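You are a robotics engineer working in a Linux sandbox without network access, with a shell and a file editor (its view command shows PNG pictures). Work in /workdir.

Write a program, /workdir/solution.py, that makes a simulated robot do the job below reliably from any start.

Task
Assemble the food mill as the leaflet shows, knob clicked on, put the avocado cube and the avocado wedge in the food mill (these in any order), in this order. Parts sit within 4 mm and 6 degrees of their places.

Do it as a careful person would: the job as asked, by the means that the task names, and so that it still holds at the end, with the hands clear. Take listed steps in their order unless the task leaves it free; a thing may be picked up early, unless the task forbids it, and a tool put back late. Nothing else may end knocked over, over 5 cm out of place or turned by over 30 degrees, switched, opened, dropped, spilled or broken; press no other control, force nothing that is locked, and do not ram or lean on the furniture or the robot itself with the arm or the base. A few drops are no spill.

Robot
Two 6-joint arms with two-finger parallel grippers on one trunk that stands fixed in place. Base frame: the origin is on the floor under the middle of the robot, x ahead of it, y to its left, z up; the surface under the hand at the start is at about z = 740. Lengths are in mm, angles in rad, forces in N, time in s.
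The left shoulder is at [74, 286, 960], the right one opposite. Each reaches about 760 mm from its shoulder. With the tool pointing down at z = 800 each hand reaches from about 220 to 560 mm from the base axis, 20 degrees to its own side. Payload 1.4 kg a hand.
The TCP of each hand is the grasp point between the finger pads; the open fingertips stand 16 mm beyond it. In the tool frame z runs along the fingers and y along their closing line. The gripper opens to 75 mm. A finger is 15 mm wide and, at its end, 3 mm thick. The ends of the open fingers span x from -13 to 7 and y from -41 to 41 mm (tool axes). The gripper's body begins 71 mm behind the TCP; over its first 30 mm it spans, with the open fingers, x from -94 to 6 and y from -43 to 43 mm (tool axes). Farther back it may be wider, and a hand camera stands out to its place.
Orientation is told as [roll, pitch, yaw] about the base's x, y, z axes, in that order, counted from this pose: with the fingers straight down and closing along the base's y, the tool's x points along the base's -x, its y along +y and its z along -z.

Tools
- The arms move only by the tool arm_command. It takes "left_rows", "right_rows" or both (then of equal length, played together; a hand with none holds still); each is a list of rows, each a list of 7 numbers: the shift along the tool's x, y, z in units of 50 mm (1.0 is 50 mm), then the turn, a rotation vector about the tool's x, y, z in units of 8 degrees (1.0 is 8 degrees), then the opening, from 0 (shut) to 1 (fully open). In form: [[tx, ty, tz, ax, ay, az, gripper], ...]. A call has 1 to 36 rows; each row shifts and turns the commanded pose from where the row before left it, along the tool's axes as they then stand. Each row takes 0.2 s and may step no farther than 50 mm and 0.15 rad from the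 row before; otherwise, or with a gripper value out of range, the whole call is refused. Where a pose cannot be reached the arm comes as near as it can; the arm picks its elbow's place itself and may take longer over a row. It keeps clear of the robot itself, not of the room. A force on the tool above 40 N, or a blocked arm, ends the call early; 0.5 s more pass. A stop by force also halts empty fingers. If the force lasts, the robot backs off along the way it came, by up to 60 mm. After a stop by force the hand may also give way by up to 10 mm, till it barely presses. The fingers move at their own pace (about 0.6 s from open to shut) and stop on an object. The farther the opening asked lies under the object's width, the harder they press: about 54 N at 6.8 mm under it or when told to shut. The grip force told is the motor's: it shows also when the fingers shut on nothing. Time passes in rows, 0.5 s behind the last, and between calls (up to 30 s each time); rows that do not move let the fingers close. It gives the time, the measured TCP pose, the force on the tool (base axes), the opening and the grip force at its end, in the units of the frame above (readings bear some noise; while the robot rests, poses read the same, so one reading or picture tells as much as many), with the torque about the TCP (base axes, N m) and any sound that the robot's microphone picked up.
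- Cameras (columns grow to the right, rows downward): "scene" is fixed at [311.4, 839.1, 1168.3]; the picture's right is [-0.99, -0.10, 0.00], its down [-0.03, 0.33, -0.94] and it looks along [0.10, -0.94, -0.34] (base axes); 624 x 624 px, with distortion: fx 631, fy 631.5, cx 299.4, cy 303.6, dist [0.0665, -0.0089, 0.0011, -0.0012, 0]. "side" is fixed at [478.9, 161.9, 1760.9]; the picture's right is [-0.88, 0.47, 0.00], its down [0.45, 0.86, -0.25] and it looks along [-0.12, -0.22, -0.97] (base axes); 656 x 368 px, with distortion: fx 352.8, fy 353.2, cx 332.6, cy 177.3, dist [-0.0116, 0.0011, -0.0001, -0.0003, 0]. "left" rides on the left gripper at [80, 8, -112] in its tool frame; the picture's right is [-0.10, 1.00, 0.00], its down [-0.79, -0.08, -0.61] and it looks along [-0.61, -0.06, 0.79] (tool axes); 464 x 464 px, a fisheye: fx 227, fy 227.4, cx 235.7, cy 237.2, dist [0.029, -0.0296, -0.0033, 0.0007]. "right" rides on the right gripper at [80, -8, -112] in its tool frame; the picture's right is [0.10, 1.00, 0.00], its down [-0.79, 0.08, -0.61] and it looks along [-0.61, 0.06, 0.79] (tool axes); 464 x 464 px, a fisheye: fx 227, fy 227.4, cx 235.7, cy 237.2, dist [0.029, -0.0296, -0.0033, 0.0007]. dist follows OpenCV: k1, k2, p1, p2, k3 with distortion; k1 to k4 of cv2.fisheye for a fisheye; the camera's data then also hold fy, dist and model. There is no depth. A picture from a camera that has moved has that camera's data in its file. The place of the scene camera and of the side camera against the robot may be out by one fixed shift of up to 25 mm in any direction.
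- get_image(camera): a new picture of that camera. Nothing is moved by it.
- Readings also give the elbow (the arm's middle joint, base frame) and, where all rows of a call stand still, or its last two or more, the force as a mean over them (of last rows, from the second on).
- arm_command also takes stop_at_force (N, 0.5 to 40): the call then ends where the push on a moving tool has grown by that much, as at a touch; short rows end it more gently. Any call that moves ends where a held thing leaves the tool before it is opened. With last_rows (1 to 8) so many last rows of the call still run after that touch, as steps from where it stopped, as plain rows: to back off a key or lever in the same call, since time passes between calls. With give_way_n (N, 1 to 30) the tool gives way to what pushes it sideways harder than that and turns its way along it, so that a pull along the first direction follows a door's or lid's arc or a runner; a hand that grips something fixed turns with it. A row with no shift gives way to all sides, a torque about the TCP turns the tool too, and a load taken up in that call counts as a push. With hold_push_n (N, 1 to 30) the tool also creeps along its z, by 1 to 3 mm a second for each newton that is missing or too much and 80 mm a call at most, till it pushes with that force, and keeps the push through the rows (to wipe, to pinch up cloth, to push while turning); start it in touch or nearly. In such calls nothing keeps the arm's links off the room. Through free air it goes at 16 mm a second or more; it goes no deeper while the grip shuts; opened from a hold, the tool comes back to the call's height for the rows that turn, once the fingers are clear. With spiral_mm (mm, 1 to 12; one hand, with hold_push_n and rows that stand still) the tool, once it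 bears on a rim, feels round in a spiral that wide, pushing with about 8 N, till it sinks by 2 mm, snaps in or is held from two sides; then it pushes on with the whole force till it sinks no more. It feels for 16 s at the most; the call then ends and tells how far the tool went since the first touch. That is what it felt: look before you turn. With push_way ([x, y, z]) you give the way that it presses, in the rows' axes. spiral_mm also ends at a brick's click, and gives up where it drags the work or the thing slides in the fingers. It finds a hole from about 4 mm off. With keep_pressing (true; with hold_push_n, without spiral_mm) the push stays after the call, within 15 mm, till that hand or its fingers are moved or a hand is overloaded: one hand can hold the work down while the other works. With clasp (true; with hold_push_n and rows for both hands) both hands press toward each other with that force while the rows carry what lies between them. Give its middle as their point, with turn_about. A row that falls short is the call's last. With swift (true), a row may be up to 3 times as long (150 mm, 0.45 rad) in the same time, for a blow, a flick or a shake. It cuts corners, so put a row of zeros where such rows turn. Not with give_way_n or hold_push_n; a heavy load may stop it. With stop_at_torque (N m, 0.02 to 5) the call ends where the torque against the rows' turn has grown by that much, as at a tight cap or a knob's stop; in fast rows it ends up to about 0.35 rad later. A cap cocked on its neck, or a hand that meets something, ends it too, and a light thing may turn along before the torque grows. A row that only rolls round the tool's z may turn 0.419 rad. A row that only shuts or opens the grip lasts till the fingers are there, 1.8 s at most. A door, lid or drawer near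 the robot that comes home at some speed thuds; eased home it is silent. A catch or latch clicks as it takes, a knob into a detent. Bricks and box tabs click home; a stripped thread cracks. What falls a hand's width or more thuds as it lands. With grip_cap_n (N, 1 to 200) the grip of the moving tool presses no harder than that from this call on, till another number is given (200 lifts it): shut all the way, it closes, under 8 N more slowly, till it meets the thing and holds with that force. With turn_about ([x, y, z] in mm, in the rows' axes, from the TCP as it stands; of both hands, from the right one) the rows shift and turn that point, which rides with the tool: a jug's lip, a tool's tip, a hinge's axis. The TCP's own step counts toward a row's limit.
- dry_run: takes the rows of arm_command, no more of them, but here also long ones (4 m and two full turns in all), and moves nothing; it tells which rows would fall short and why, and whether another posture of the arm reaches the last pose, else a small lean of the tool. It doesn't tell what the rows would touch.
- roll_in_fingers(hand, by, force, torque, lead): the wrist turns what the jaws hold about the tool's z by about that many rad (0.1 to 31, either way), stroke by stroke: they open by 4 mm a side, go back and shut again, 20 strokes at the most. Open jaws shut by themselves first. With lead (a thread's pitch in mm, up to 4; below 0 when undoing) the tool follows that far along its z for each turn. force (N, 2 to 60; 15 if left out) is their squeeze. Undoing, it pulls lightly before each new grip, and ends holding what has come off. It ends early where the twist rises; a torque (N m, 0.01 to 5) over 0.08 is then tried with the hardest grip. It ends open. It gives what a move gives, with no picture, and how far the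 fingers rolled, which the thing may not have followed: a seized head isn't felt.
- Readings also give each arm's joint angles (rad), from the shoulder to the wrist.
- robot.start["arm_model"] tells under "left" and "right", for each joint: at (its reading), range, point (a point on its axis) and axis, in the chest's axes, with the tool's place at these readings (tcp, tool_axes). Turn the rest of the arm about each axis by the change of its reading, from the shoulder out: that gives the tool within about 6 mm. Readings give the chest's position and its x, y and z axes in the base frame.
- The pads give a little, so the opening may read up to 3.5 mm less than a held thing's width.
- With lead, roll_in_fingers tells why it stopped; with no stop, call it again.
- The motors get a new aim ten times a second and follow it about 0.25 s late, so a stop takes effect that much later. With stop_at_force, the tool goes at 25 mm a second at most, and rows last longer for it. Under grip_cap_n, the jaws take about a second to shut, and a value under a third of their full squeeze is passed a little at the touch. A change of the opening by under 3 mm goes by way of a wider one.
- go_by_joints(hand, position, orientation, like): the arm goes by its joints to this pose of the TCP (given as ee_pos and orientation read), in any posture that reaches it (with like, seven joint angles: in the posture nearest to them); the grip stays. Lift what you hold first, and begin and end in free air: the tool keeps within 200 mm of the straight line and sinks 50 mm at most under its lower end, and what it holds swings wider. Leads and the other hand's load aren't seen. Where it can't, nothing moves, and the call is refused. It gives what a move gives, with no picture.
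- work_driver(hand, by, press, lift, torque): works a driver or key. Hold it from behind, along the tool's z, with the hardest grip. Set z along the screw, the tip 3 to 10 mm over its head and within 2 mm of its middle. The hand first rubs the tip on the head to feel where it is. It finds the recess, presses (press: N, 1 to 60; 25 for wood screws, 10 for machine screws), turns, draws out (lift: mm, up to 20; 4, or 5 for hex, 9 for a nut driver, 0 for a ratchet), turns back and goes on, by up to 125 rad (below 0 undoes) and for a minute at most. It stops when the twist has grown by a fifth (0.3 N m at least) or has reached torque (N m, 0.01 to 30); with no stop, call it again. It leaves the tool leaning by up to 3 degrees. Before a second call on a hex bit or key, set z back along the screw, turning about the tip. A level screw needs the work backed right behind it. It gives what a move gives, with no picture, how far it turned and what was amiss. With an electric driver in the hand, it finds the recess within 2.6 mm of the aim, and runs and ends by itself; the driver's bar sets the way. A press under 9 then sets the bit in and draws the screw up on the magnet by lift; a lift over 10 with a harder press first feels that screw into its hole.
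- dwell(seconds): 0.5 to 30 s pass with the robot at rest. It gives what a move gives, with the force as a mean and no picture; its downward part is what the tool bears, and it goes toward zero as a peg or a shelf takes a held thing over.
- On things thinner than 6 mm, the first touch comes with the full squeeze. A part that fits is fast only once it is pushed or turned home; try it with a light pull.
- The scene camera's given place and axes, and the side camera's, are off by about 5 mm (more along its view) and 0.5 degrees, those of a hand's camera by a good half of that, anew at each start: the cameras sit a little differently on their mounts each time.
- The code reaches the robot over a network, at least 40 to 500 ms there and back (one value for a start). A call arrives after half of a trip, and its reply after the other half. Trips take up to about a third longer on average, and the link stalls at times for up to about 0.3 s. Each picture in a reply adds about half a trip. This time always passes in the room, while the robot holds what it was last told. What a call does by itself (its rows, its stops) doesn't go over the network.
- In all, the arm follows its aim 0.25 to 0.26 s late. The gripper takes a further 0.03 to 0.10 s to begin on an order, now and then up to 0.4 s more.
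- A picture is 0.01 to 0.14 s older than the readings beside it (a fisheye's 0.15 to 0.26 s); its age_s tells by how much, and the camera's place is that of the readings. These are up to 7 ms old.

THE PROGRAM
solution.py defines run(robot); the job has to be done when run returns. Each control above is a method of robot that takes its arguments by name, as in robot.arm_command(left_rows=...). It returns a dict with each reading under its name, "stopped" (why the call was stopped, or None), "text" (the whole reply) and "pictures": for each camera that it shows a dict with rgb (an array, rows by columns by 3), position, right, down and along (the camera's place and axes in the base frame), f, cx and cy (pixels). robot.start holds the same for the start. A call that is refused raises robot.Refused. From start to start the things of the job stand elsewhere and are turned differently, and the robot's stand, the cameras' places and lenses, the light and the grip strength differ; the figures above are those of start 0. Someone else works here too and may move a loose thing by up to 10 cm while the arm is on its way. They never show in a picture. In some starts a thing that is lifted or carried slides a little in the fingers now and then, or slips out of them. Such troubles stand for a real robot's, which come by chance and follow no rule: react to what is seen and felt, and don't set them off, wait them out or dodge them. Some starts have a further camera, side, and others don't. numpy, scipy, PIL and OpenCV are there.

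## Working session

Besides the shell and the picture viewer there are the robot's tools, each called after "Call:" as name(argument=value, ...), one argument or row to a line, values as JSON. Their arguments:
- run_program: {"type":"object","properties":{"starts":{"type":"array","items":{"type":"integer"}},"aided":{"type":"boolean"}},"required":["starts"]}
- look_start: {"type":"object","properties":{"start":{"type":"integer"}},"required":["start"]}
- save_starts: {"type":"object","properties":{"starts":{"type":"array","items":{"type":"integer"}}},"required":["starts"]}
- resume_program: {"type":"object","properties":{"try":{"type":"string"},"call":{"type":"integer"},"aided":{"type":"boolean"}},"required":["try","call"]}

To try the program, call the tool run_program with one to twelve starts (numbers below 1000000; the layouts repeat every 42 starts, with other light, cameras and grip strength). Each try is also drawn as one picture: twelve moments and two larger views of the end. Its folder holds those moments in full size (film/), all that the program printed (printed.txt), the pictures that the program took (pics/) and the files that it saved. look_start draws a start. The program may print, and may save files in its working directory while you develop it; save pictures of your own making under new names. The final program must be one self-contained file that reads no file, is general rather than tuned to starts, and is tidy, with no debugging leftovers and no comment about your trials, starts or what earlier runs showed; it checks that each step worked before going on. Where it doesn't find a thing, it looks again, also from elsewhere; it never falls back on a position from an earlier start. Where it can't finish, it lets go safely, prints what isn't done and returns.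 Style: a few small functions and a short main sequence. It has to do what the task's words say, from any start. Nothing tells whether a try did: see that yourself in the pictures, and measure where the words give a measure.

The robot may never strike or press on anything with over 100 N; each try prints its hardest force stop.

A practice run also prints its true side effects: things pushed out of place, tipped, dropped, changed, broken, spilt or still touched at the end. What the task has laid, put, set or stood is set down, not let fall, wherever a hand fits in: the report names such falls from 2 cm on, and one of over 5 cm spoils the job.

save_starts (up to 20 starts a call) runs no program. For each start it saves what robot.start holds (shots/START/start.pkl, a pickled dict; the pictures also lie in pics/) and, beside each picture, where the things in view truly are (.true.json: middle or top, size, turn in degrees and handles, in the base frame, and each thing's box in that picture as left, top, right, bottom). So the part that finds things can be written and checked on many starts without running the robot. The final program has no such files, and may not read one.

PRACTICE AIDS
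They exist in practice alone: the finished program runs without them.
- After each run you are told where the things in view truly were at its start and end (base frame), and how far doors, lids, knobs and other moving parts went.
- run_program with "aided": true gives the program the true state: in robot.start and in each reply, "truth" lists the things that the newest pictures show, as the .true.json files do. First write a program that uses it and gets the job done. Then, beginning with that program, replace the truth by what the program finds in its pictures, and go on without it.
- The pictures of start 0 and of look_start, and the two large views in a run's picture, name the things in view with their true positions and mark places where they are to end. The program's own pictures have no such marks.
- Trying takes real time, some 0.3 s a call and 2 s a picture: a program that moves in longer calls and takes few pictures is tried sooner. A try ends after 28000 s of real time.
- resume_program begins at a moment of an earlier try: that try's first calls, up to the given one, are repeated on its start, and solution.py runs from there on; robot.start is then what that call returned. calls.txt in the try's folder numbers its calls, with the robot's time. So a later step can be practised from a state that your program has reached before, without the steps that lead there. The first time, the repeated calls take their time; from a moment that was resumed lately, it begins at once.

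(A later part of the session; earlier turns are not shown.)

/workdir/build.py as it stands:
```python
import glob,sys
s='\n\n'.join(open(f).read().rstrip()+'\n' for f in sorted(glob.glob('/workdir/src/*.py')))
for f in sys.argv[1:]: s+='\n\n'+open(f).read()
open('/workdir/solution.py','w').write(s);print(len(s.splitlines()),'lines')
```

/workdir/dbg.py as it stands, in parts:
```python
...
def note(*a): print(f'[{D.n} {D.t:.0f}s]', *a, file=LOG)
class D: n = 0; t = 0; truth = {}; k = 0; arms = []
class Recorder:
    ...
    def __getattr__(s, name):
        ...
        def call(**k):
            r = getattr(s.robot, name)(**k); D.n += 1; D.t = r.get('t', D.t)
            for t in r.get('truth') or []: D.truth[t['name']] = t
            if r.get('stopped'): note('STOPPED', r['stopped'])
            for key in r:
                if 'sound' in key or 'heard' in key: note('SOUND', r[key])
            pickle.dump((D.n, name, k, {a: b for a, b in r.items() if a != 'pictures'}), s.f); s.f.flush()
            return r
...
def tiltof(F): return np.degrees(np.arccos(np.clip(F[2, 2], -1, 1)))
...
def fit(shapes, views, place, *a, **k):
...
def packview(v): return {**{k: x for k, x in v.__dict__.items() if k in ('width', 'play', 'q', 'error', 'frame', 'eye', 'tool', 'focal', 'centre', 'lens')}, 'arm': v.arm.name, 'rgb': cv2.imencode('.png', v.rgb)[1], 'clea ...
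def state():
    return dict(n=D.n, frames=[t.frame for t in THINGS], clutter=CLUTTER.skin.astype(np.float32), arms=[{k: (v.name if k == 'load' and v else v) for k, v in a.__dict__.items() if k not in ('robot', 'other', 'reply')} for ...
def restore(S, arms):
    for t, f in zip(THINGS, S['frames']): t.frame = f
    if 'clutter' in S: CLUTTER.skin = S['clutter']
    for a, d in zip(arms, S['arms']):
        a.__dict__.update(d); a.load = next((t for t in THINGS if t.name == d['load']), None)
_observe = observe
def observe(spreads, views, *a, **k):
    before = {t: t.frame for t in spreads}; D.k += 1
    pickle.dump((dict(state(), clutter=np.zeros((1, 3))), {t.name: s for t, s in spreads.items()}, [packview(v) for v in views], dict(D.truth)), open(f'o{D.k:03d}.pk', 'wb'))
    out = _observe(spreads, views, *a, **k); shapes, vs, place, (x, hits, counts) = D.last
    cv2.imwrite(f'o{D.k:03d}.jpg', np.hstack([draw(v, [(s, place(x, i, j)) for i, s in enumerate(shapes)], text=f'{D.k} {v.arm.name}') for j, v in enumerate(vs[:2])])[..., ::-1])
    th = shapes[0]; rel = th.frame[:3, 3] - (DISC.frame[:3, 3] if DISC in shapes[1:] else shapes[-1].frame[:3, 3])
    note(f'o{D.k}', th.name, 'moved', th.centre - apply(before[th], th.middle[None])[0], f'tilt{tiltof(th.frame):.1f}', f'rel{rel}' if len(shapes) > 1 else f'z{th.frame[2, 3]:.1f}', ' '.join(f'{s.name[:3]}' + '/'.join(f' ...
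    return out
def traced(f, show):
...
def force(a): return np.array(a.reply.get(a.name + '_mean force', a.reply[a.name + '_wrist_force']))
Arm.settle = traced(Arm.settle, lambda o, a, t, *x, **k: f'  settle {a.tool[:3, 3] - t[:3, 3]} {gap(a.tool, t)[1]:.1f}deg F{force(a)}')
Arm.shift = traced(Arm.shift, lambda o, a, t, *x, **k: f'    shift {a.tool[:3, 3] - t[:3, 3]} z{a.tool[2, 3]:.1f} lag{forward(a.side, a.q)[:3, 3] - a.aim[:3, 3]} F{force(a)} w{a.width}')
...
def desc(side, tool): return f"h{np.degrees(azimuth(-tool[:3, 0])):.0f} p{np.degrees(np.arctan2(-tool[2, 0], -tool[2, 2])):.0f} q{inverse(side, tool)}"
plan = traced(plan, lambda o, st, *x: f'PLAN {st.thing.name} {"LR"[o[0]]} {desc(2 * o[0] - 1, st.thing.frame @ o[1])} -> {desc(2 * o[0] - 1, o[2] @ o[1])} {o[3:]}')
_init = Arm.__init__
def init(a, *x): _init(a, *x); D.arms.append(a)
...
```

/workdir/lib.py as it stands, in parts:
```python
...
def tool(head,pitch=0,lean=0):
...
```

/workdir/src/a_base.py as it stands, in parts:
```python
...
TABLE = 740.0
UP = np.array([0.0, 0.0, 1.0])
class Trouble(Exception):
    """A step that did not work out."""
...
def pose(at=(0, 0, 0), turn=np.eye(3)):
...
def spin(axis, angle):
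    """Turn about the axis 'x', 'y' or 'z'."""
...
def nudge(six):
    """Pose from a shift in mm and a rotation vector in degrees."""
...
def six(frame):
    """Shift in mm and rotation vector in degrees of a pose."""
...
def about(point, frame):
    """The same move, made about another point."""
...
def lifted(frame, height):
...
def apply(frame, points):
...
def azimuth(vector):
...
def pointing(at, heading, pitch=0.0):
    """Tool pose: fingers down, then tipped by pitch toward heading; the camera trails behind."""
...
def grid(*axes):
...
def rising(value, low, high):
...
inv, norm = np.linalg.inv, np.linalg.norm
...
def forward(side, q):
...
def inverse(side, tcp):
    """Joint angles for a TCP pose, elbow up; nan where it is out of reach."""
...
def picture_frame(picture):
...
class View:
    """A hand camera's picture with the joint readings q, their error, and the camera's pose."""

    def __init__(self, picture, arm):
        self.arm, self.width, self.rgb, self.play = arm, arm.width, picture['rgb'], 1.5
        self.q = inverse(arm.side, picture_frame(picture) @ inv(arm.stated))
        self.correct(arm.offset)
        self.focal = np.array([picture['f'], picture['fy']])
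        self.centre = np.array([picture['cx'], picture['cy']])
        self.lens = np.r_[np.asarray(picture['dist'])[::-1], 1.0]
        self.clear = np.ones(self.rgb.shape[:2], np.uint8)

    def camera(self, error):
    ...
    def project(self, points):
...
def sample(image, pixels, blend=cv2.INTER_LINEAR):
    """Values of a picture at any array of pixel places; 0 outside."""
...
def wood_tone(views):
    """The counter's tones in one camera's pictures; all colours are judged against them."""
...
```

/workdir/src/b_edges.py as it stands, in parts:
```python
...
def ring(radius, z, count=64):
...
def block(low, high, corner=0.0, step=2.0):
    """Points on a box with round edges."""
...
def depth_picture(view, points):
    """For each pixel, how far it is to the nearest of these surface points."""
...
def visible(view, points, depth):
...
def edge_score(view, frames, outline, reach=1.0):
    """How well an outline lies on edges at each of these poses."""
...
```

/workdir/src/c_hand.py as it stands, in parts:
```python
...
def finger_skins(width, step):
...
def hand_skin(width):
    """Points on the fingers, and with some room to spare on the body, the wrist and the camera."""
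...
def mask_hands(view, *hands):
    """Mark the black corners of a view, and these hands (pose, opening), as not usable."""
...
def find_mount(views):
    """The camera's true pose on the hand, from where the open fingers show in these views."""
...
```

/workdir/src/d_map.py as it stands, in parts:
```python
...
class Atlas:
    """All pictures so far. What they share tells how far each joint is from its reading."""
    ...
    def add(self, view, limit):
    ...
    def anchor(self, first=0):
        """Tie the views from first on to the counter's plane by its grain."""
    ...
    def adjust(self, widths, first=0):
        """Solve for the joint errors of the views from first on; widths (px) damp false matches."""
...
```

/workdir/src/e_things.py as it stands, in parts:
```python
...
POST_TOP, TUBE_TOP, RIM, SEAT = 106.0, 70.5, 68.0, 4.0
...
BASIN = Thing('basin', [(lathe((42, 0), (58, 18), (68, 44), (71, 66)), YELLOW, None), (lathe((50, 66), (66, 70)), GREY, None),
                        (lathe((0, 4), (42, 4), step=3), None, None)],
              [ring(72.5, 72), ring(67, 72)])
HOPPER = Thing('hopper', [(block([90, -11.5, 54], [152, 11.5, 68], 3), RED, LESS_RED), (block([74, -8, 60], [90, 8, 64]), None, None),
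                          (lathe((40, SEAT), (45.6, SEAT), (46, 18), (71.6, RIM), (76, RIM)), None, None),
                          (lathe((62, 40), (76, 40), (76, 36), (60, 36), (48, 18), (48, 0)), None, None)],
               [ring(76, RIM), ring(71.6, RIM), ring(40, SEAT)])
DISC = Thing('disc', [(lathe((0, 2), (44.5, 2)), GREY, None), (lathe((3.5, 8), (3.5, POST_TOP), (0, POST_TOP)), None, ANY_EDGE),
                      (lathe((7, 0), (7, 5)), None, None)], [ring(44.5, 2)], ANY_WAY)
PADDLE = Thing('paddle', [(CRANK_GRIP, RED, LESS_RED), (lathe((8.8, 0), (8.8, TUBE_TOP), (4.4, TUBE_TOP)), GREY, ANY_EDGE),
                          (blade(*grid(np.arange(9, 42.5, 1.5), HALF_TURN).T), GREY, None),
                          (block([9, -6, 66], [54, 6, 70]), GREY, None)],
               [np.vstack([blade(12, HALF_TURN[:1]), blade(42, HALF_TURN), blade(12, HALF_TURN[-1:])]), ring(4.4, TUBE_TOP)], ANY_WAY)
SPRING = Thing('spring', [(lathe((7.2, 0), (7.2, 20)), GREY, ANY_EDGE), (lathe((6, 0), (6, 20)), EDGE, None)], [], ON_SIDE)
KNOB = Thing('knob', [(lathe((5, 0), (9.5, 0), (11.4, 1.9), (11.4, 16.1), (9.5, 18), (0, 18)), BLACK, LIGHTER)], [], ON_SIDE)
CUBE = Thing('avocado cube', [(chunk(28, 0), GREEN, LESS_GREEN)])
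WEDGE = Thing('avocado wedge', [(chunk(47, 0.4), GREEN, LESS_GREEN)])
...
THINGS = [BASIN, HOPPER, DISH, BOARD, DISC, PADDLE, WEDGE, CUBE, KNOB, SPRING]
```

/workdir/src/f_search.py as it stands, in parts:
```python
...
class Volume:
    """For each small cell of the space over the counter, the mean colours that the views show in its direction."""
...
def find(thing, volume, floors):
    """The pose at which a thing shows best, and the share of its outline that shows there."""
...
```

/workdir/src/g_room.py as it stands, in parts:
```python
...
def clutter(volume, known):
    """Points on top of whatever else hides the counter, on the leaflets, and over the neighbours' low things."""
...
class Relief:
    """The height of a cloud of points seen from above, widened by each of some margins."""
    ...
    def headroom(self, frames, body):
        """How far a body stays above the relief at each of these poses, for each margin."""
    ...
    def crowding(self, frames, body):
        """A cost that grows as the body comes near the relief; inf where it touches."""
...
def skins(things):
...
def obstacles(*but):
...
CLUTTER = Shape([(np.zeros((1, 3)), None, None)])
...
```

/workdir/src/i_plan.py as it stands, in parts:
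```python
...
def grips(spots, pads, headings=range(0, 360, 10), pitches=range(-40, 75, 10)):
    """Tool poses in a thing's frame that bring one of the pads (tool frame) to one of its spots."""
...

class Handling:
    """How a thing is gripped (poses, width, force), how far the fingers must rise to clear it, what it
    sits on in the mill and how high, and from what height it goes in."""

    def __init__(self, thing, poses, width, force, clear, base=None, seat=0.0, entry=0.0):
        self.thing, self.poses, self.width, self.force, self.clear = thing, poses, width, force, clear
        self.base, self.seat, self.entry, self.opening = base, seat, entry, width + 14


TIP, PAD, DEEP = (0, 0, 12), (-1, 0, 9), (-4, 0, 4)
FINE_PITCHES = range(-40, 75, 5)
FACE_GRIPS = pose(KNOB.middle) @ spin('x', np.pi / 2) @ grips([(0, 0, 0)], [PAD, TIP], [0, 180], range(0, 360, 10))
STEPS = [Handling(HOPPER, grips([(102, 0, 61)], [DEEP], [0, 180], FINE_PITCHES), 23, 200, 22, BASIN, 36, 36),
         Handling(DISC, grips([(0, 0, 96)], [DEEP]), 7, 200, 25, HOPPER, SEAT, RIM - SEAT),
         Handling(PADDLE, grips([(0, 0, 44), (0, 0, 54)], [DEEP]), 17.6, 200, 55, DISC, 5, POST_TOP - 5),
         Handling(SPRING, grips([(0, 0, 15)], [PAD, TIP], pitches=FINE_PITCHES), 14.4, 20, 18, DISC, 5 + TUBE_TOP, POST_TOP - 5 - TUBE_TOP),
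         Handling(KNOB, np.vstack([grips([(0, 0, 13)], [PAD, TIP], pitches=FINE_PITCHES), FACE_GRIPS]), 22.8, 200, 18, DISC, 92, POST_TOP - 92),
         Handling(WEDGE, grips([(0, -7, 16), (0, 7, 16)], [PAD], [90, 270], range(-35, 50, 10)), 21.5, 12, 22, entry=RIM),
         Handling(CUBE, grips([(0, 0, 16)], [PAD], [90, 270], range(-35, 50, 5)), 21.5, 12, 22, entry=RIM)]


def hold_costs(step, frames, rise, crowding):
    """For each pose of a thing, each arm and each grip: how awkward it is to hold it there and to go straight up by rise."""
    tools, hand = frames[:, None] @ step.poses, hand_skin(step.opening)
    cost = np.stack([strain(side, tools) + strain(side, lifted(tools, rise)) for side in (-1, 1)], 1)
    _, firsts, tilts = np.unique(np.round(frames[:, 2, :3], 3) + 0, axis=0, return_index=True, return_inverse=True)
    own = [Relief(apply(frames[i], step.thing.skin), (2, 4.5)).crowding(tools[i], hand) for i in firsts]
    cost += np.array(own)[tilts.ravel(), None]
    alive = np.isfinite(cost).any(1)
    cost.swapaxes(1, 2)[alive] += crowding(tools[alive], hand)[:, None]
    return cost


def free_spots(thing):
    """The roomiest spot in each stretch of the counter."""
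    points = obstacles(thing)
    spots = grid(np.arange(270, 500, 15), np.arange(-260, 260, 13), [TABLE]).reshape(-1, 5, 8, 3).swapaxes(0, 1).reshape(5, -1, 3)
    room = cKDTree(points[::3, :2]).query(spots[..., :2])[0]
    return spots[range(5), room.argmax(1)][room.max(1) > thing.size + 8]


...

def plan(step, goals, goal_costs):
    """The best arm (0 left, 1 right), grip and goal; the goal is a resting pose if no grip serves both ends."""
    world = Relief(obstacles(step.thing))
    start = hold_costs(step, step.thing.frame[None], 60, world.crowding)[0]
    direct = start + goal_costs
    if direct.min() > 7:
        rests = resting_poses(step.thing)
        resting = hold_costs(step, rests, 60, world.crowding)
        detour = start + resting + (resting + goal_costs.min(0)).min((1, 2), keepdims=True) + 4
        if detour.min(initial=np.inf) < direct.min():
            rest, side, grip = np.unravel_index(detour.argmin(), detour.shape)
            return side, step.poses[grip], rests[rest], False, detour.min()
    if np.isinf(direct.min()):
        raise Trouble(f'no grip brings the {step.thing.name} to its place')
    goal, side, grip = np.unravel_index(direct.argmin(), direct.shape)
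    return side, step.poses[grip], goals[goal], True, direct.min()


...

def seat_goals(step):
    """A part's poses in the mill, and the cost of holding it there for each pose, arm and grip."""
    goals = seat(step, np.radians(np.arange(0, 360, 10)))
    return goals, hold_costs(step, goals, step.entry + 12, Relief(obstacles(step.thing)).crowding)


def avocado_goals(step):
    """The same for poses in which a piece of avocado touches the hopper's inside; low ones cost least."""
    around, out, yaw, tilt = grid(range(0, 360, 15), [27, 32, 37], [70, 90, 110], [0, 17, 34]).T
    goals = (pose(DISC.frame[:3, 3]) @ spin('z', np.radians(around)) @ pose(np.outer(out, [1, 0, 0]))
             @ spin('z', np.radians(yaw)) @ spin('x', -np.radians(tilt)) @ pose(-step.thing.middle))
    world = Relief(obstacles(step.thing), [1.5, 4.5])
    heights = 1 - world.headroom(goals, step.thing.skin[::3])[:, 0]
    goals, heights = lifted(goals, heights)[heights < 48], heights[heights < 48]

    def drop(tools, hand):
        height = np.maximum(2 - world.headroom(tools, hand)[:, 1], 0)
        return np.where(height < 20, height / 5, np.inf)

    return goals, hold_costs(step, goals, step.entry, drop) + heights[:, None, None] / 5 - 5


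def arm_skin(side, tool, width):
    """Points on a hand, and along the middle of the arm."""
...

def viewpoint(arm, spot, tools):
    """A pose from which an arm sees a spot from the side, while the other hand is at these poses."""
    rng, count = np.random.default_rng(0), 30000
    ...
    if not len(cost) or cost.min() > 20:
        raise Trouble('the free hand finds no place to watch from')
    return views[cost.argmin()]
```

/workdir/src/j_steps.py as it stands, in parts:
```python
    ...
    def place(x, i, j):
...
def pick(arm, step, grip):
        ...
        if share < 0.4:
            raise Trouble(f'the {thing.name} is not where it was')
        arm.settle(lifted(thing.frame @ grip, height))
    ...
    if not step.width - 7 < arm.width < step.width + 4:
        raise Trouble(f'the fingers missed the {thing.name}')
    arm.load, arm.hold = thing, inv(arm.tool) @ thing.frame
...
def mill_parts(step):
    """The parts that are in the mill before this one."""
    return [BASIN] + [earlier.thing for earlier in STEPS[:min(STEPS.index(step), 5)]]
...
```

```bash
cd /workdir; cp -r src src_old1; cat > src/h_arm.py <<'EOF'
# ---------------------------------------------------------------- the arms

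EASY = np.array([[-1.2, -0.9, 1.1, -0.9, 1.1, -0.9], [1.8, 1.4, 2.5, 1.1, 2.04, 0.9]])
HARD = np.array([[-2.0, -1.4, 0.5, -1.4, 0.3, -1.95], [2.6, 1.9, 2.9, 1.38, 2.84, 1.95]])
CAMERA = np.array([80.0, 0.0, -112.0])
HAND_BALLS = np.array([[-4, 11, -4, 29], [-4, -11, -4, 29], [0, 31, -50, 23], [0, -31, -50, 23], [-34, 0, -34, 42],
                       [-80, 22, -63, 35], [-80, -22, -63, 35], [-35, 0, -150, 55], [95, 0, -119, 29]])


def slide(start, end, shares):
    """Poses on the straight way between two poses."""
    return start @ nudge(np.outer(shares, six(inv(start) @ end)))


def gap(a, b):
    """How far two poses are apart: mm and degrees."""
    way = six(inv(a) @ b)
    return norm(way[..., :3], axis=-1), norm(way[..., 3:], axis=-1)


def trunk_gap(tools):
    """How far a hand stays from the trunk's platform and from the shoulders that stand on it."""
    x, y, z = np.moveaxis(apply(tools, HAND_BALLS[:, :3]), -1, 0)
    platform = np.hypot(np.maximum(x - 156, 0), np.maximum(z - 850, 0))
    return np.min(np.minimum(platform, np.hypot(x - 41, np.abs(y) - 300) - 69) - HAND_BALLS[:, 3], -1)


class Arm:
    """Its true joint angles are the readings q plus offset; aim is the pose that it was last told.
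    load is the thing in its fingers, and hold that thing's pose in the tool's frame."""

    def __init__(self, robot, name):
        self.robot, self.name, self.side = robot, name, 1 if name == 'right' else -1
        self.offset = self.usual_offset = np.zeros(6)
        self.opening, self.load, self.hold, self.other = 75.0, None, None, None
        self.read(robot.start)
        self.aim = forward(self.side, self.q)
        self.mount = self.stated = inv(self.aim) @ picture_frame(robot.start['pictures'][name])

    def read(self, reply):
        turn = Rotation.from_euler('xyz', reply[self.name + '_orientation']).as_matrix()
        self.q = inverse(self.side, pose(reply[self.name + '_ee_pos'], turn) @ spin('y', np.pi))
        self.width, self.reply = reply[self.name + '_width'], reply
        self.correct(self.offset)

    def correct(self, offset):
        self.offset, self.tool = offset, forward(self.side, self.q + offset)
        if self.load:
            self.load.frame = self.tool @ self.hold

    def strain(self, tools):
        """A cost that grows toward the joints' limits and the robot's own body; inf beyond them."""
        q = inverse(self.side, tools)
        near = (22 - trunk_gap(forward(self.side, q - self.offset))[..., None]) / 25
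        over = np.concatenate([((q[..., None, :] - EASY) / (HARD - EASY)).max(-2), near], -1)
        return np.where((over < 1).all(-1), 2 * np.sum(np.maximum(over, 0) ** 2, -1), np.inf)

    def rows(self, aims):
        steps = six(inv(np.array([self.aim, *aims[:-1]])) @ aims) / [50, 50, 50, 8, 8, 8]
        return {self.name + '_rows': [[*step, self.opening / 75] for step in steps.tolist()]}

    def can_follow(self, aims):
        return 'short' not in self.robot.dry_run(**self.rows(aims[::-(len(aims) // 36 + 1)][::-1]))['text']

    def send(self, aims, **how):
        for first in range(0, len(aims), 36):
            self.read(self.robot.arm_command(**self.rows(aims[first:first + 36]), **how))
            self.aim = aims[first:first + 36][-1]
            if self.reply['stopped'] or 'out of reach' in self.reply['text']:
                self.aim = forward(self.side, self.q)
                raise Trouble(f"the {self.name} arm stopped: {self.reply['stopped'] or 'out of reach'}")

    def shift(self, target):
        """Straight to a pose, allowing for the sag that the arm has now; gives how far above it the hand stays."""
        end = target @ inv(self.tool) @ self.aim
        count = int(max(np.divide(gap(self.aim, end), [8, 4]))) + 1
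        self.send(slide(self.aim, end, np.minimum(np.arange(1, count + 3) / count, 1)))
        return self.tool[2, 3] - target[2, 3]

    def set_fingers(self, opening, force=200):
        self.opening = opening
        self.send(np.array([self.aim] * 6), grip_cap_n=force)

    def swing(self, path, step):
        """The aims along a path of true joint angles."""
        path = np.vstack([np.linspace(a, b, 8, endpoint=False) for a, b in zip(path, path[1:])] + [path[-1]])
        tools = forward(self.side, path)
        run = np.r_[0, np.cumsum(np.max(np.divide(gap(tools[:-1], tools[1:]), [[step], [6.5]]), 0))]
        marks = np.linspace(0, run[-1], int(run[-1]) + 2)
        return forward(self.side, np.stack([np.interp(marks, run, column) for column in path.T], -1) - self.offset)

    def route(self, target):
        """The aims that lead straight up, over everything in an arch, and straight down to a pose."""
        body, ceiling = hand_skin(max(self.width, self.opening))[::2], Relief(obstacles(self.load), [26])
        body = np.vstack([body, apply(self.hold, self.load.skin[::len(self.load.skin) // 300 + 1])]) if self.load else body

        def free(tools):
            lowest = (tools[..., 2, :3] @ body.T).min(-1) + tools[..., 2, 3]
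            return (ceiling.headroom(tools, body)[..., 0] > 22) & (lowest > TABLE + (45 if self.load else 120)) & (trunk_gap(tools) > 20)

        ends = []
        for end in (self.tool, target):
            column = lifted(end, np.arange(0, 200, 5.0))
            last = (free(column[:-1]) | np.isnan(inverse(self.side, column[1:])).any(1) | (np.arange(39) == 38)
                    | (np.isinf(self.strain(column[1:])) & np.isfinite(self.strain(column[:-1])))).argmax()
            ends.append(inverse(self.side, column[np.r_[0, :last + 1]]))
        line, raises = np.linspace(ends[0][-1], ends[1][-1], 30), np.outer(np.arange(0, 0.7, 0.025), [0, -1, 0, 0, 0, 0])
        need = free(forward(self.side, line[:, None] + raises)).argmax(1)
        need = np.minimum(np.maximum.accumulate(need), np.maximum.accumulate(need[::-1])[::-1])
        arch = line + raises[1] * ndimage.uniform_filter1d(ndimage.maximum_filter1d(need, 5).astype(float), 5)[:, None]
        legs = [(np.vstack([ends[0], arch[:1]]), 15), (arch, 25 if self.load else 35), (np.vstack([arch[-1:], ends[1][::-1]]), 15)]
        aims = np.vstack([self.swing(*leg)[1:] for leg in legs])
        return np.vstack([slide(self.aim, aims[0], [0.33, 0.67]), aims, aims[[-1, -1]]])

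    def travel(self, target):
        self.correct(self.usual_offset)
        self.send(self.route(target))

    def park(self):
        self.travel(pointing([290, -400 * self.side, 1000], -0.3 * self.side, 0.25))

    def look(self, play=0.0):
        view = View(self.robot.get_image(camera=self.name)['pictures'][self.name], self, play)
        mask_hands(view, (view.tool, self.width))
        self.q = view.q
        self.correct(self.offset)
        return view
EOF
python3 - <<'EOF'
import re
s=open('src/a_base.py').read()
s=s.replace('''    """A hand camera's picture with the joint readings q, their error, and the camera's pose."""

    def __init__(self, picture, arm):
        self.arm, self.width, self.rgb, self.play = arm, arm.width, picture['rgb'], 1.5''','''    """A hand camera's picture with the joint readings q, their error, and the camera's pose, sure within play (mm)."""

    def __init__(self, picture, arm, play=0.0):
        self.arm, self.width, self.rgb, self.play = arm, arm.width, picture['rgb'], play''')
open('src/a_base.py','w').write(s)
s=open('src/i_plan.py').read()
a=s.index('class Handling');b=s.index('def free_spots')
s=s[:a]+'''class Handling:
    """How a thing is gripped (poses, width, force) and how far the fingers must rise to clear it; what it sits
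    on in the mill and how high; and from what height on it must be within a tolerance of its way in."""

    def __init__(self, thing, poses, width, force, clear, base, seat, entry, tolerance):
        self.thing, self.poses, self.width, self.force, self.clear = thing, poses, width, force, clear
        self.base, self.seat, self.entry, self.tolerance, self.opening = base, seat, entry, tolerance, width + 14


TIP, PAD, DEEP = (0, 0, 12), (-1, 0, 9), (-4, 0, 4)
FINE_PITCHES = range(-40, 75, 5)
FACE_GRIPS = pose(KNOB.middle) @ spin('x', np.pi / 2) @ grips([(0, 0, 0)], [PAD, TIP], [0, 180], range(0, 360, 10))
STEPS = [Handling(HOPPER, grips([(102, 0, 61)], [DEEP], [0, 180], FINE_PITCHES), 23, 200, 22, BASIN, 36, 18, 2),
         Handling(DISC, grips([(0, 0, 96)], [DEEP]), 7, 200, 25, HOPPER, SEAT, 16, 2),
         Handling(PADDLE, grips([(0, 0, 44), (0, 0, 54)], [DEEP]), 17.6, 200, 55, DISC, 5, POST_TOP - 5, 1),
         Handling(SPRING, grips([(0, 0, 15)], [PAD, TIP], pitches=FINE_PITCHES), 14.4, 20, 18, DISC, 5 + TUBE_TOP, POST_TOP - 5 - TUBE_TOP, 1.5),
         Handling(KNOB, np.vstack([grips([(0, 0, 12)], [PAD, TIP], pitches=FINE_PITCHES), FACE_GRIPS]), 22.8, 200, 18, DISC, 92, POST_TOP - 92, 1),
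         Handling(WEDGE, grips([(0, -7, 16), (0, 7, 16)], [PAD], [90, 270], range(-35, 50, 10)), 21.5, 12, 22, None, 0, RIM, 3),
         Handling(CUBE, grips([(0, 0, 16)], [PAD], [90, 270], range(-35, 50, 5)), 21.5, 12, 22, None, 0, RIM, 3)]


def hold_costs(arms, step, frames, rise, crowding):
    """For each pose of a thing, each arm and each grip: how awkward it is to hold it there and to go straight up by rise."""
    tools, hand = frames[:, None] @ step.poses, hand_skin(step.opening)
    cost = np.stack([np.maximum(arm.strain(tools), arm.strain(lifted(tools, rise))) for arm in arms], 1)
    _, firsts, tilts = np.unique(np.round(frames[:, 2, :3], 3) + 0, axis=0, return_index=True, return_inverse=True)
    own = [Relief(apply(frames[i], step.thing.skin), (2, 4.5)).crowding(tools[i], hand) for i in firsts]
    cost += np.array(own)[tilts.ravel(), None]
    alive = np.isfinite(cost).any(1)
    cost.swapaxes(1, 2)[alive] += crowding(tools[alive], hand)[:, None]
    return cost


'''+s[b:]
s=s.replace('def plan(step, goals, goal_costs):','def plan(arms, step, goals, goal_costs):').replace('hold_costs(step, ','hold_costs(arms, step, ')
s=s.replace('def seat_goals(step)','def seat_goals(arms, step)').replace('def avocado_goals(step)','def avocado_goals(arms, step)').replace('step.entry + 12,','step.entry + 40,')
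s=s[:s.index('def viewpoint')]+'''def viewpoints(arm, spot, tools):
    """Poses from which an arm sees a spot over the mill from the side, while the other hand is at these poses: best first."""
    draws = np.random.default_rng(0).uniform([-np.pi, 0.3, 180, -1.7, -0.05, -0.7], [np.pi, 0.9, 320, 1.7, 0.5, 0.7], (30000, 6))
    bearing, slope, distance, roll, up, across = draws.T
    views = (pointing(spot, bearing, np.pi / 2 - slope) @ pose(-np.outer(distance, UP)) @ spin('z', roll)
             @ spin('x', across) @ spin('y', -up) @ pose(-CAMERA))
    crosswise = np.abs(np.sin(bearing - azimuth(spot - apply(tools[0], CAMERA[None])[0])))
    sights = np.vstack([apply(BASIN.frame, ring(78, 95, 12)), spot + ring(15, 0, 6), spot + ring(15, 25, 6)])
    hidden = 1 - sample(arm.sight.clear, arm.sight.project(apply(arm.sight.tool @ inv(views), sights))).mean(1)
    cost = arm.strain(views) + distance / 50 + 6 * (1 - crosswise) + 4 * np.abs(slope - 0.5) + 20 * hidden
    order = np.argsort(cost)[:min(2500, np.isfinite(cost).sum())]
    views, cost, hand = views[order], cost[order], hand_skin(arm.opening)[::5]
    busy = cKDTree(np.vstack([arm_skin(-arm.side, tool, 40) for tool in tools]))
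    cost += 20 * rising(busy.query(apply(views, hand), distance_upper_bound=80)[0].min(1), 70, 25)
    cost += 30 * rising(Relief(obstacles(), [20]).headroom(views, hand)[:, 0], 40, 10)
    return views[np.argsort(cost)[:min(30, np.sum(cost < 20))]]
'''
open('src/i_plan.py','w').write(s)
EOF
cat > src/j_look.py <<'EOF'
# ---------------------------------------------------------------- looking

SURVEY = [  # for the left hand: x, y, heading, pitch, roll
    (300, 330, 0, -10, 0), (290, 120, -20, -10, 0), (430, 0, -40, 20, 0), (545, 40, -25, 30, 0),
    (550, 140, -15, 30, -80), (540, 360, 10, 22, 0), (400, 290, 70, 20, 0), (380, 380, -80, 20, 0)]
FIRM, UPRIGHT, TILTED = np.array([[0.3, 0.3, 0.3, 0.1, 0.1, 0.5], [4, 4, 3, 0.1, 0.1, 6], [4, 4, 3, 6, 6, 6]])
HELD = np.array([2, 0.4, 2, 0.7, 4, 0.7])


def tour(arms):
    """Pictures from all over the counter, one arm after the other."""
    views = []
    for arm in arms:
        for x, y, *angles in SURVEY:
            heading, pitch, roll = np.radians(angles)
            arm.travel(pointing([x, -arm.side * y, 945], -arm.side * heading, pitch) @ spin('z', arm.side * roll))
            views.append(arm.look(0.3))
        arm.park()
    return views


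def calibrate(arms):
    """Learn where the cameras sit, the counter's colour, and how far the joints are from their readings."""
    arms[1].park()
    views, atlas = tour(arms), Atlas()
    for arm in arms:
        own = [view for view in views if view.arm is arm]
        for view in own:
            mask_hands(view)
        arm.mount, arm.wood, arm.sight = find_mount(own[2:6]), wood_tone(own), own[0]
        for view in own:
            view.correct(view.error)
            mask_hands(view, (view.tool, view.width))
            atlas.add(view, 30)
    atlas.adjust([8, 4, 2, 1, 0.7])
    atlas.anchor()
    atlas.adjust([6, 4, 2, 1, 0.7, 0.5, 0.5])
    for arm in arms:
        arm.usual_offset = np.median([view.error for view in views if view.arm is arm], 0)
        arm.correct(arm.usual_offset)
    return views


def locate(views):
    volume = Volume(views)
    for thing in THINGS:
        thing.frame, share = find(thing, volume, TABLE + np.array([0, 4, 12] if thing.size < 70 else [0]))
    CLUTTER.skin = clutter(volume, skins(THINGS))


def cover(view, *but):
    """Points on all that may hide something in a view: the things and the other hand."""
    other = view.arm.other
    hand = np.vstack([finger_skins(other.width, 1.2), block([-94, -45, -100], [6, 45, -62])])
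    return np.vstack([obstacles(CLUTTER, *but), apply(other.tool, hand)])


def best_move(things, views, moves):
    """The one of these moves that puts the things' outlines on the views' edges best; small ones are preferred."""
    centre = things[0].centre
    drift = norm(apply(moves, centre[None])[:, 0] - centre, axis=1) + norm(six(moves)[:, 3:], axis=1) / 2
    score = -0.003 * len(views) * drift
    for view in views:
        depth, outlines = depth_picture(view, cover(view)), []
        for thing in things:
            points, ways, edges = np.hsplit(thing.outline(view, thing.frame), 3)
            outlines.append(np.hstack([apply(thing.frame, points), ways @ thing.frame[:3, :3].T, edges]))
        outline = np.vstack(outlines)
        outline = outline[visible(view, outline[:, :3], depth)]
        if len(outline) > 10:
            score += edge_score(view, moves, outline[::len(outline) // 150 + 1])
    return moves[score.argmax()]


def shifts(reach, step=1.5):
    """Level moves up to this far."""
    return pose(grid(*[np.arange(-reach, reach + 0.1, step)] * 2, [0]))


def relocate(view, move):
    """Take it that a view's hand truly is where this move brings it."""
    view.correct(inverse(view.arm.side, move @ view.tool) - view.q)
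    view.arm.correct(view.error)


def observe(spreads, views, reaches=(5, 4, 3, 2, 1.5)):
    """Fit things, each with how far it may be off, and the views to each other; a held thing is off in the tool's axes.
    Gives the share of each thing's outline that showed where it should."""
    things, count = list(spreads), len(spreads)
    holders = {view.arm.load: j for j, view in enumerate(views)}
    pivots = [views[holders[thing]].tool @ pose(PAD) if thing in holders else pose(thing.centre) for thing in things]
    centre, starts = things[0].centre, [inv(pivot) @ thing.frame for pivot, thing in zip(pivots, things)]

    def drift(x, j):
        return about(centre, nudge(x[..., 6 * (count + j):][..., :6]))

    def moved(x, i):
        frame = pivots[i] @ nudge(x[..., 6 * i:6 * i + 6]) @ starts[i]
        return drift(x, holders[things[i]]) @ frame if things[i] in holders else frame

    spread = np.r_[np.ravel(list(spreads.values())), np.outer([view.play for view in views], [1, 1, 1, 0.12, 0.12, 0.12]).ravel()]
    x, hits, counts = fit(things, views, lambda x, i, j: inv(drift(x, j)) @ moved(x, i), spread, reaches,
                          [cover(view, *things) for view in views])
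    for j, view in enumerate(views):
        relocate(view, drift(x, j))
    for i, thing in enumerate(things):
        thing.frame = moved(x, i)
        if thing in holders:
            arm = views[holders[thing]].arm
            arm.hold = inv(arm.tool) @ thing.frame
    return dict(zip(things, hits.sum(1) / (counts.sum(1) + 5)))
EOF
rm src/j_steps.py; cat > src/k_steps.py <<'EOF'
# ---------------------------------------------------------------- handling

def pick(arm, step, grip):
    thing, views = step.thing, []
    arm.opening = step.opening
    arm.travel(lifted(thing.frame @ grip, step.clear + 45))
    for heights in ([step.clear + 20, step.clear], [8, 0]):
        views.append(arm.look())
        thing.frame = best_move([thing], views[-1:], shifts(15 if len(views) == 1 else 6)) @ thing.frame
        share = observe({thing: UPRIGHT if thing.frame[2, 2] > 0.9999 else TILTED}, views)[thing]
        if share < 0.4:
            raise Trouble(f'the {thing.name} is not where it was')
        views[-1].play = 0.6
        for height in heights:
            arm.shift(lifted(thing.frame @ grip, height))
    arm.set_fingers(0, step.force)
    if not step.width - 7 < arm.width < step.width + 4:
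        raise Trouble(f'the fingers missed the {thing.name}')
    arm.load, arm.hold = thing, nudge(six(inv(arm.tool) @ thing.frame @ grip) * [1, 0, 1, 0, 1, 0]) @ inv(grip)
    for _ in range(3):
        arm.shift(lifted(arm.tool, 10))


def let_go(arm, step):
    arm.load = None
    arm.set_fingers(step.opening)
    top = lifted(arm.tool, step.clear + 15)
    arm.shift(lifted(arm.tool, 12))
    arm.shift(top)


def mill_parts(step):
    """The parts that are in the mill before this one."""
    return [BASIN] + [earlier.thing for earlier in STEPS[:min(STEPS.index(step), 5)]]


def post_watcher(arm, spot, tools):
    """Bring the other hand's camera to where it sees this one's work from the side."""
    for view in viewpoints(arm.other, spot, tools):
        aims = arm.other.route(view)
        if arm.other.can_follow(aims):
            return arm.other.send(aims)
    raise Trouble('the free hand finds no place to watch from')


def watch(arm, step, first=False):
    """Bring what is known of the held thing and of both hands' places at the mill up to date."""
    thing, mill = step.thing, mill_parts(step)
    views = [arm.look(5 if first else 1.2), arm.other.look(5 if first else 0.3)]
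    if first:
        for view in views:
            relocate(view, inv(best_move(mill, [view], shifts(15))))
        relocate(views[0], best_move([thing], views[1:], shifts(9 if thing is HOPPER else 0)))
    shares = observe({thing: HELD * (1 if first else 0.4), **{part: FIRM * first for part in mill}}, views)
    return shares


def align(arm, step, goal):
    """Come down until the held thing is just over its way in."""
    for attempt in range(3):
        for heights in ([25, 14], [8, 4]):
            for height in heights:
                arm.shift(lifted(goal, step.entry + height) @ inv(arm.hold))
            watch(arm, step)
        if norm((step.thing.frame - goal)[:2, 3]) < step.tolerance * (1 + attempt / 3):
            return
        arm.shift(lifted(arm.tool, 36))
    raise Trouble(f'the {step.thing.name} does not come over its place')


def lower(arm, step, goal, start):
    for height in np.linspace(start, -2, int(start / 12) + 3)[1:]:
        if arm.shift(lifted(goal, height) @ inv(arm.hold)) > 6:
            break


def press(arm, step):
    down = (-UP @ arm.tool[:3, :3]).tolist()
    arm.read(arm.robot.arm_command(**arm.rows(np.array([arm.aim] * 10)), hold_push_n=20, spiral_mm=3, push_way=down))
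    arm.aim = forward(arm.side, arm.q)


def insert(arm, step, goal):
    thing = step.thing
    tools = lifted(goal @ inv(arm.hold), np.linspace(0, step.entry + 40, 4))
    arm.travel(tools[-1])
    post_watcher(arm, goal[:3, 3] + step.entry * UP, tools)
    watch(arm, step, True)
    align(arm, step, goal)
    lower(arm, step, goal, step.entry + 4)
    watch(arm, step)
    if thing is KNOB:
        press(arm, step)
        watch(arm, step)
    let_go(arm, step)
    observe({thing: TILTED / 2, **{part: 0 * FIRM for part in mill_parts(step)}}, [arm.look(2), arm.other.look(0.3)])
    arm.other.park()


def bring(arms, step):
    goals, costs = (seat_goals if step.base else avocado_goals)(arms, step)
    side, grip, goal, final, cost = plan(arms, step, goals, costs)
    arm = arms[side]
    pick(arm, step, grip)
    insert(arm, step, goal)
    arm.park()


def run(robot):
    arms = [Arm(robot, 'left'), Arm(robot, 'right')]
    arms[0].other, arms[1].other = arms[1], arms[0]
    locate(calibrate(arms))
    for step in STEPS:
        bring(arms, step)
EOF
python3 - <<'EOF'
s=open('dbg.py').read()
s=s.replace("""            for key in r:
                if 'sound' in key or 'heard' in key: note('SOUND', r[key])
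""","""            for l in r.get('text', '').split('\\n') if name == 'arm_command' else []:
                if l.split(':')[0].replace('right_', '').replace('left_', '') not in ('t', 'ee_pos', 'orientation', 'wrist_force', 'torque', 'width', 'finger_force', 'joint angles', 'elbow', 'chest position', 'chest axes', 'mean force', 'truth') and 'joints allow' not in l: note('TEXT', l[:300])
            if name == 'dry_run' and 'short' in r['text']: note('DRY', r['text'][:120])
""")
s=s.replace("if k not in ('robot', 'other', 'reply')}","if k not in ('robot', 'other', 'reply', 'sight')} | {'sight': packview(a.sight) if hasattr(a, 'sight') else None}")
s=s.replace("def restore(S, arms):","""def unpack(d, arms):
    v = View.__new__(View); v.__dict__.update(d); v.arm = arms[d['arm'] == 'right']; v.rgb = cv2.imdecode(d['rgb'], -1); v.clear = cv2.imdecode(d['clear'], -1); return v
def restore(S, arms):""")
s=s.replace("a.load = next((t for t in THINGS if t.name == d['load']), None)","a.load = next((t for t in THINGS if t.name == d['load']), None); a.sight = d.get('sight') and unpack(d['sight'], arms)")
s=s.replace("Arm.settle = traced","#").replace("lambda o, st, *x: f'PLAN","lambda o, arms, st, *x: f'PLAN")
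s=s.replace("for j, v in enumerate(vs[:2])])","for j, v in list(enumerate(vs))[-2:]])").replace("[(s, place(x, i, j)) for i, s in enumerate(shapes)]","[(s, s.frame) for i, s in enumerate(shapes)]")
s=s.replace("before = {t: t.frame for t in spreads}; D.k += 1","before = {t: t.frame for t in spreads}; D.k += 1; tb = [v.tool[:3, 3] for v in views]")
s=s.replace("f'tilt{tiltof(th.frame):.1f}'","'drift', *[v.tool[:3, 3] - t for v, t in zip(views, tb) if v.play], f'tilt{tiltof(th.frame):.1f}'")
s=s.replace("_init = Arm.__init__","best_move = traced(best_move, lambda o, th, *x: f'  best_move {th[0].name} {apply(o, th[0].centre[None])[0] - th[0].centre}')\n_init = Arm.__init__")
open('dbg.py','w').write(s)
EOF
python3 build.py dbg.py
```

```text
1364 lines
```

Call:
run_program(
  starts=[3,18],
  aided=true,
)

```text
start 3: the program ran to its end; ended at 303 s after 169 calls; force stops 0; side effects: none; picture: runs/014_start3/film.png
truly, at the start (base frame, mm): yellow pudding basin middle [368.0, 42.0, 776.0], turned 22.0 degrees; mill hopper middle [471.0, 313.0, 774.0], turned 74.0 degrees; sieve disc middle [581.0, -123.0, 793.0], turned -90.0 degrees; crank paddle middle [463.0, -160.0, 800.0], turned -6.0 degrees; coil spring middle [332.0, -263.0, 750.0], turned 116.0 degrees; lock knob middle [280.0, -212.0, 749.0], turned 109.0 degrees; avocado cube middle [546.0, 36.0, 756.0], turned -114.0 degrees; food mill top [461.0, 276.0, 765.0], turned -16.0 degrees; avocado wedge middle [528.0, -20.0, 756.0], turned -102.0 degrees; oak peg board middle [449.0, -186.0, 757.0], turned -96.0 degrees; blue tasting dish middle [537.0, 8.0, 744.0], turned -108.0 degrees; condensed milk tin middle [347.0, -375.0, 773.0], turned -90.0 degrees; sprinkles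 jar middle [432.0, -375.0, 777.0], turned -90.0 degrees; chocolate tub middle [557.0, -297.0, 767.0], turned -90.0 degrees; vanilla bottle middle [510.0, -383.0, 781.0], turned -90.0 degrees; wafer box middle [590.0, -383.0, 780.0], turned -90.0 degrees
truly, at the end (base frame, mm): yellow pudding basin middle [368.0, 42.0, 776.0], turned 21.0 degrees; mill hopper middle [405.0, 64.0, 818.0], turned 19.0 degrees; sieve disc middle [367.0, 45.0, 842.0], turned -37.0 degrees; crank paddle middle [417.0, 92.0, 845.0], turned 43.0 degrees; coil spring middle [332.0, -263.0, 750.0], turned 116.0 degrees; lock knob middle [280.0, -212.0, 749.0], turned 109.0 degrees; avocado cube middle [546.0, 36.0, 756.0], turned -114.0 degrees; food mill top [369.0, 52.0, 808.0], turned -71.0 degrees; avocado wedge middle [528.0, -20.0, 756.0], turned -102.0 degrees; condensed milk tin middle [347.0, -375.0, 773.0], turned -90.0 degrees; sprinkles jar middle [432.0, -375.0, 777.0], turned -90.0 degrees; brown carton left bottom flap middle [360.0, -515.0, 748.0], turned to 0.0 degrees (shut 90.0, open 0.0); brown carton front bottom flap middle [356.0, -540.0, 742.0], turned to 0.0 degrees (shut 90.0, open 0.0); vanilla bottle middle [510.0, -383.0, 781.0], turned -90.0 degrees; brown carton left wall middle [450.0, -515.0, 748.0], turned to 2.0 degrees (shut 90.0, open 0.0); oak peg board middle [447.0, -187.0, 757.0], turned -95.0 degrees
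truly, parts that move: brown carton left bottom flap turns from 90 (shut) to 0 (open) degrees: 0 at the start, 0 to 0 on the way, 0 at the end; brown carton front bottom flap turns from 90 (shut) to 0 (open) degrees: 0 at the start, 0 to 0 on the way, 0 at the end; brown carton left wall turns from 90 (shut) to 0 (open) degrees: 2 at the start, 2 to 2 on the way, 2 at the end; brown carton left top flap turns from 90 (shut) to 0 (open) degrees: 0 at the start, 0 to 0 on the way, 0 at the end
               ~~~~^^^^^^^^^^^^^^^^^^^^^^^^^^
  File "solution.py", line 1336, in g
    out = f(*a, **k); m = show(out, *a, **k)
  File "solution.py", line 989, in plan
    raise Trouble(f'no grip brings the {step.thing.name} to its place')
<run_path>.Trouble: no grip brings the spring to its place

start 18: the program ran to its end; ended at 296 s after 143 calls; force stops 0; side effects: none; picture: runs/014_start18/film.png
truly, at the start (base frame, mm): yellow pudding basin middle [440.0, 104.0, 776.0], turned -93.0 degrees; mill hopper middle [346.0, 348.0, 774.0], turned 35.0 degrees; sieve disc middle [523.0, -33.0, 793.0], turned -90.0 degrees; crank paddle middle [405.0, -44.0, 800.0], turned -4.0 degrees; coil spring middle [251.0, -138.0, 750.0], turned -80.0 degrees; lock knob middle [394.0, -195.0, 749.0], turned 38.0 degrees; avocado cube middle [274.0, 77.0, 756.0], turned -122.0 degrees; food mill top [315.0, 326.0, 765.0], turned -55.0 degrees; avocado wedge middle [248.0, 25.0, 756.0], turned -110.0 degrees; blue tasting dish middle [261.0, 51.0, 744.0], turned -116.0 degrees; oak peg board middle [393.0, -71.0, 757.0], turned -94.0 degrees; condensed milk tin middle [297.0, -275.0, 773.0], turned -90.0 degrees; sprinkles jar middle [382.0, -275.0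, 777.0], turned -90.0 degrees; chocolate tub middle [507.0, -197.0, 767.0], turned -90.0 degrees; vanilla bottle middle [460.0, -283.0, 781.0], turned -90.0 degrees; wafer box middle [540.0, -283.0, 780.0], turned -90.0 degrees
truly, at the end (base frame, mm): yellow pudding basin middle [440.0, 104.0, 776.0], turned -94.0 degrees; mill hopper middle [477.0, 111.0, 815.0], turned 3.0 degrees; sieve disc middle [441.0, 107.0, 838.0], turned -125.0 degrees; crank paddle middle [437.0, 139.0, 831.0], turned 90.0 degrees; coil spring middle [251.0, -138.0, 750.0], turned -80.0 degrees; lock knob middle [394.0, -195.0, 749.0], turned 38.0 degrees; avocado cube middle [274.0, 77.0, 756.0], turned -122.0 degrees; food mill top [439.0, 109.0, 807.0], turned -87.0 degrees; avocado wedge middle [248.0, 25.0, 756.0], turned -110.0 degrees; brown carton left bottom flap middle [310.0, -415.0, 748.0], turned to 0.0 degrees (shut 90.0, open 0.0); condensed milk tin middle [297.0, -275.0, 773.0], turned -90.0 degrees; brown carton front bottom flap middle [306.0, -440.0, 742.0], turned to 0.0 degrees (shut 90.0, open 0.0); sprinkles jar middle [382.0, -275.0, 777.0], turned -90.0 degrees; brown carton left wall middle [400.0, -415.0, 748.0], turned to 2.0 degrees (shut 90.0, open 0.0); vanilla bottle middle [460.0, -283.0, 781.0], turned -90.0 degrees; brown carton back bottom flap middle [306.0, -590.0, 751.0], turned to 0.0 degrees (shut 90.0, open 0.0)
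truly, parts that move: brown carton left bottom flap turns from 90 (shut) to 0 (open) degrees: 0 at the start, 0 to 0 on the way, 0 at the end; brown carton front bottom flap turns from 90 (shut) to 0 (open) degrees: 0 at the start, 0 to 0 on the way, 0 at the end; brown carton left wall turns from 90 (shut) to 0 (open) degrees: 2 at the start, 2 to 2 on the way, 2 at the end; brown carton left top flap turns from 90 (shut) to 0 (open) degrees: 0 at the start, 0 to 0 on the way, 0 at the end; brown carton front top flap turns from 90 (shut) to 0 (open) degrees: 0 at the start, 0 to 0 on the way, 0 at the end; brown carton back bottom flap turns from 90 (shut) to 0 (open) degrees: 0 at the start, 0 to 0 on the way, 0 at the end
               ~~~~^^^^^^^^^^^^^^^^^^^^^^^^^^
  File "solution.py", line 1336, in g
    out = f(*a, **k); m = show(out, *a, **k)
  File "solution.py", line 989, in plan
    raise Trouble(f'no grip brings the {step.thing.name} to its place')
<run_path>.Trouble: no grip brings the spring to its place
```

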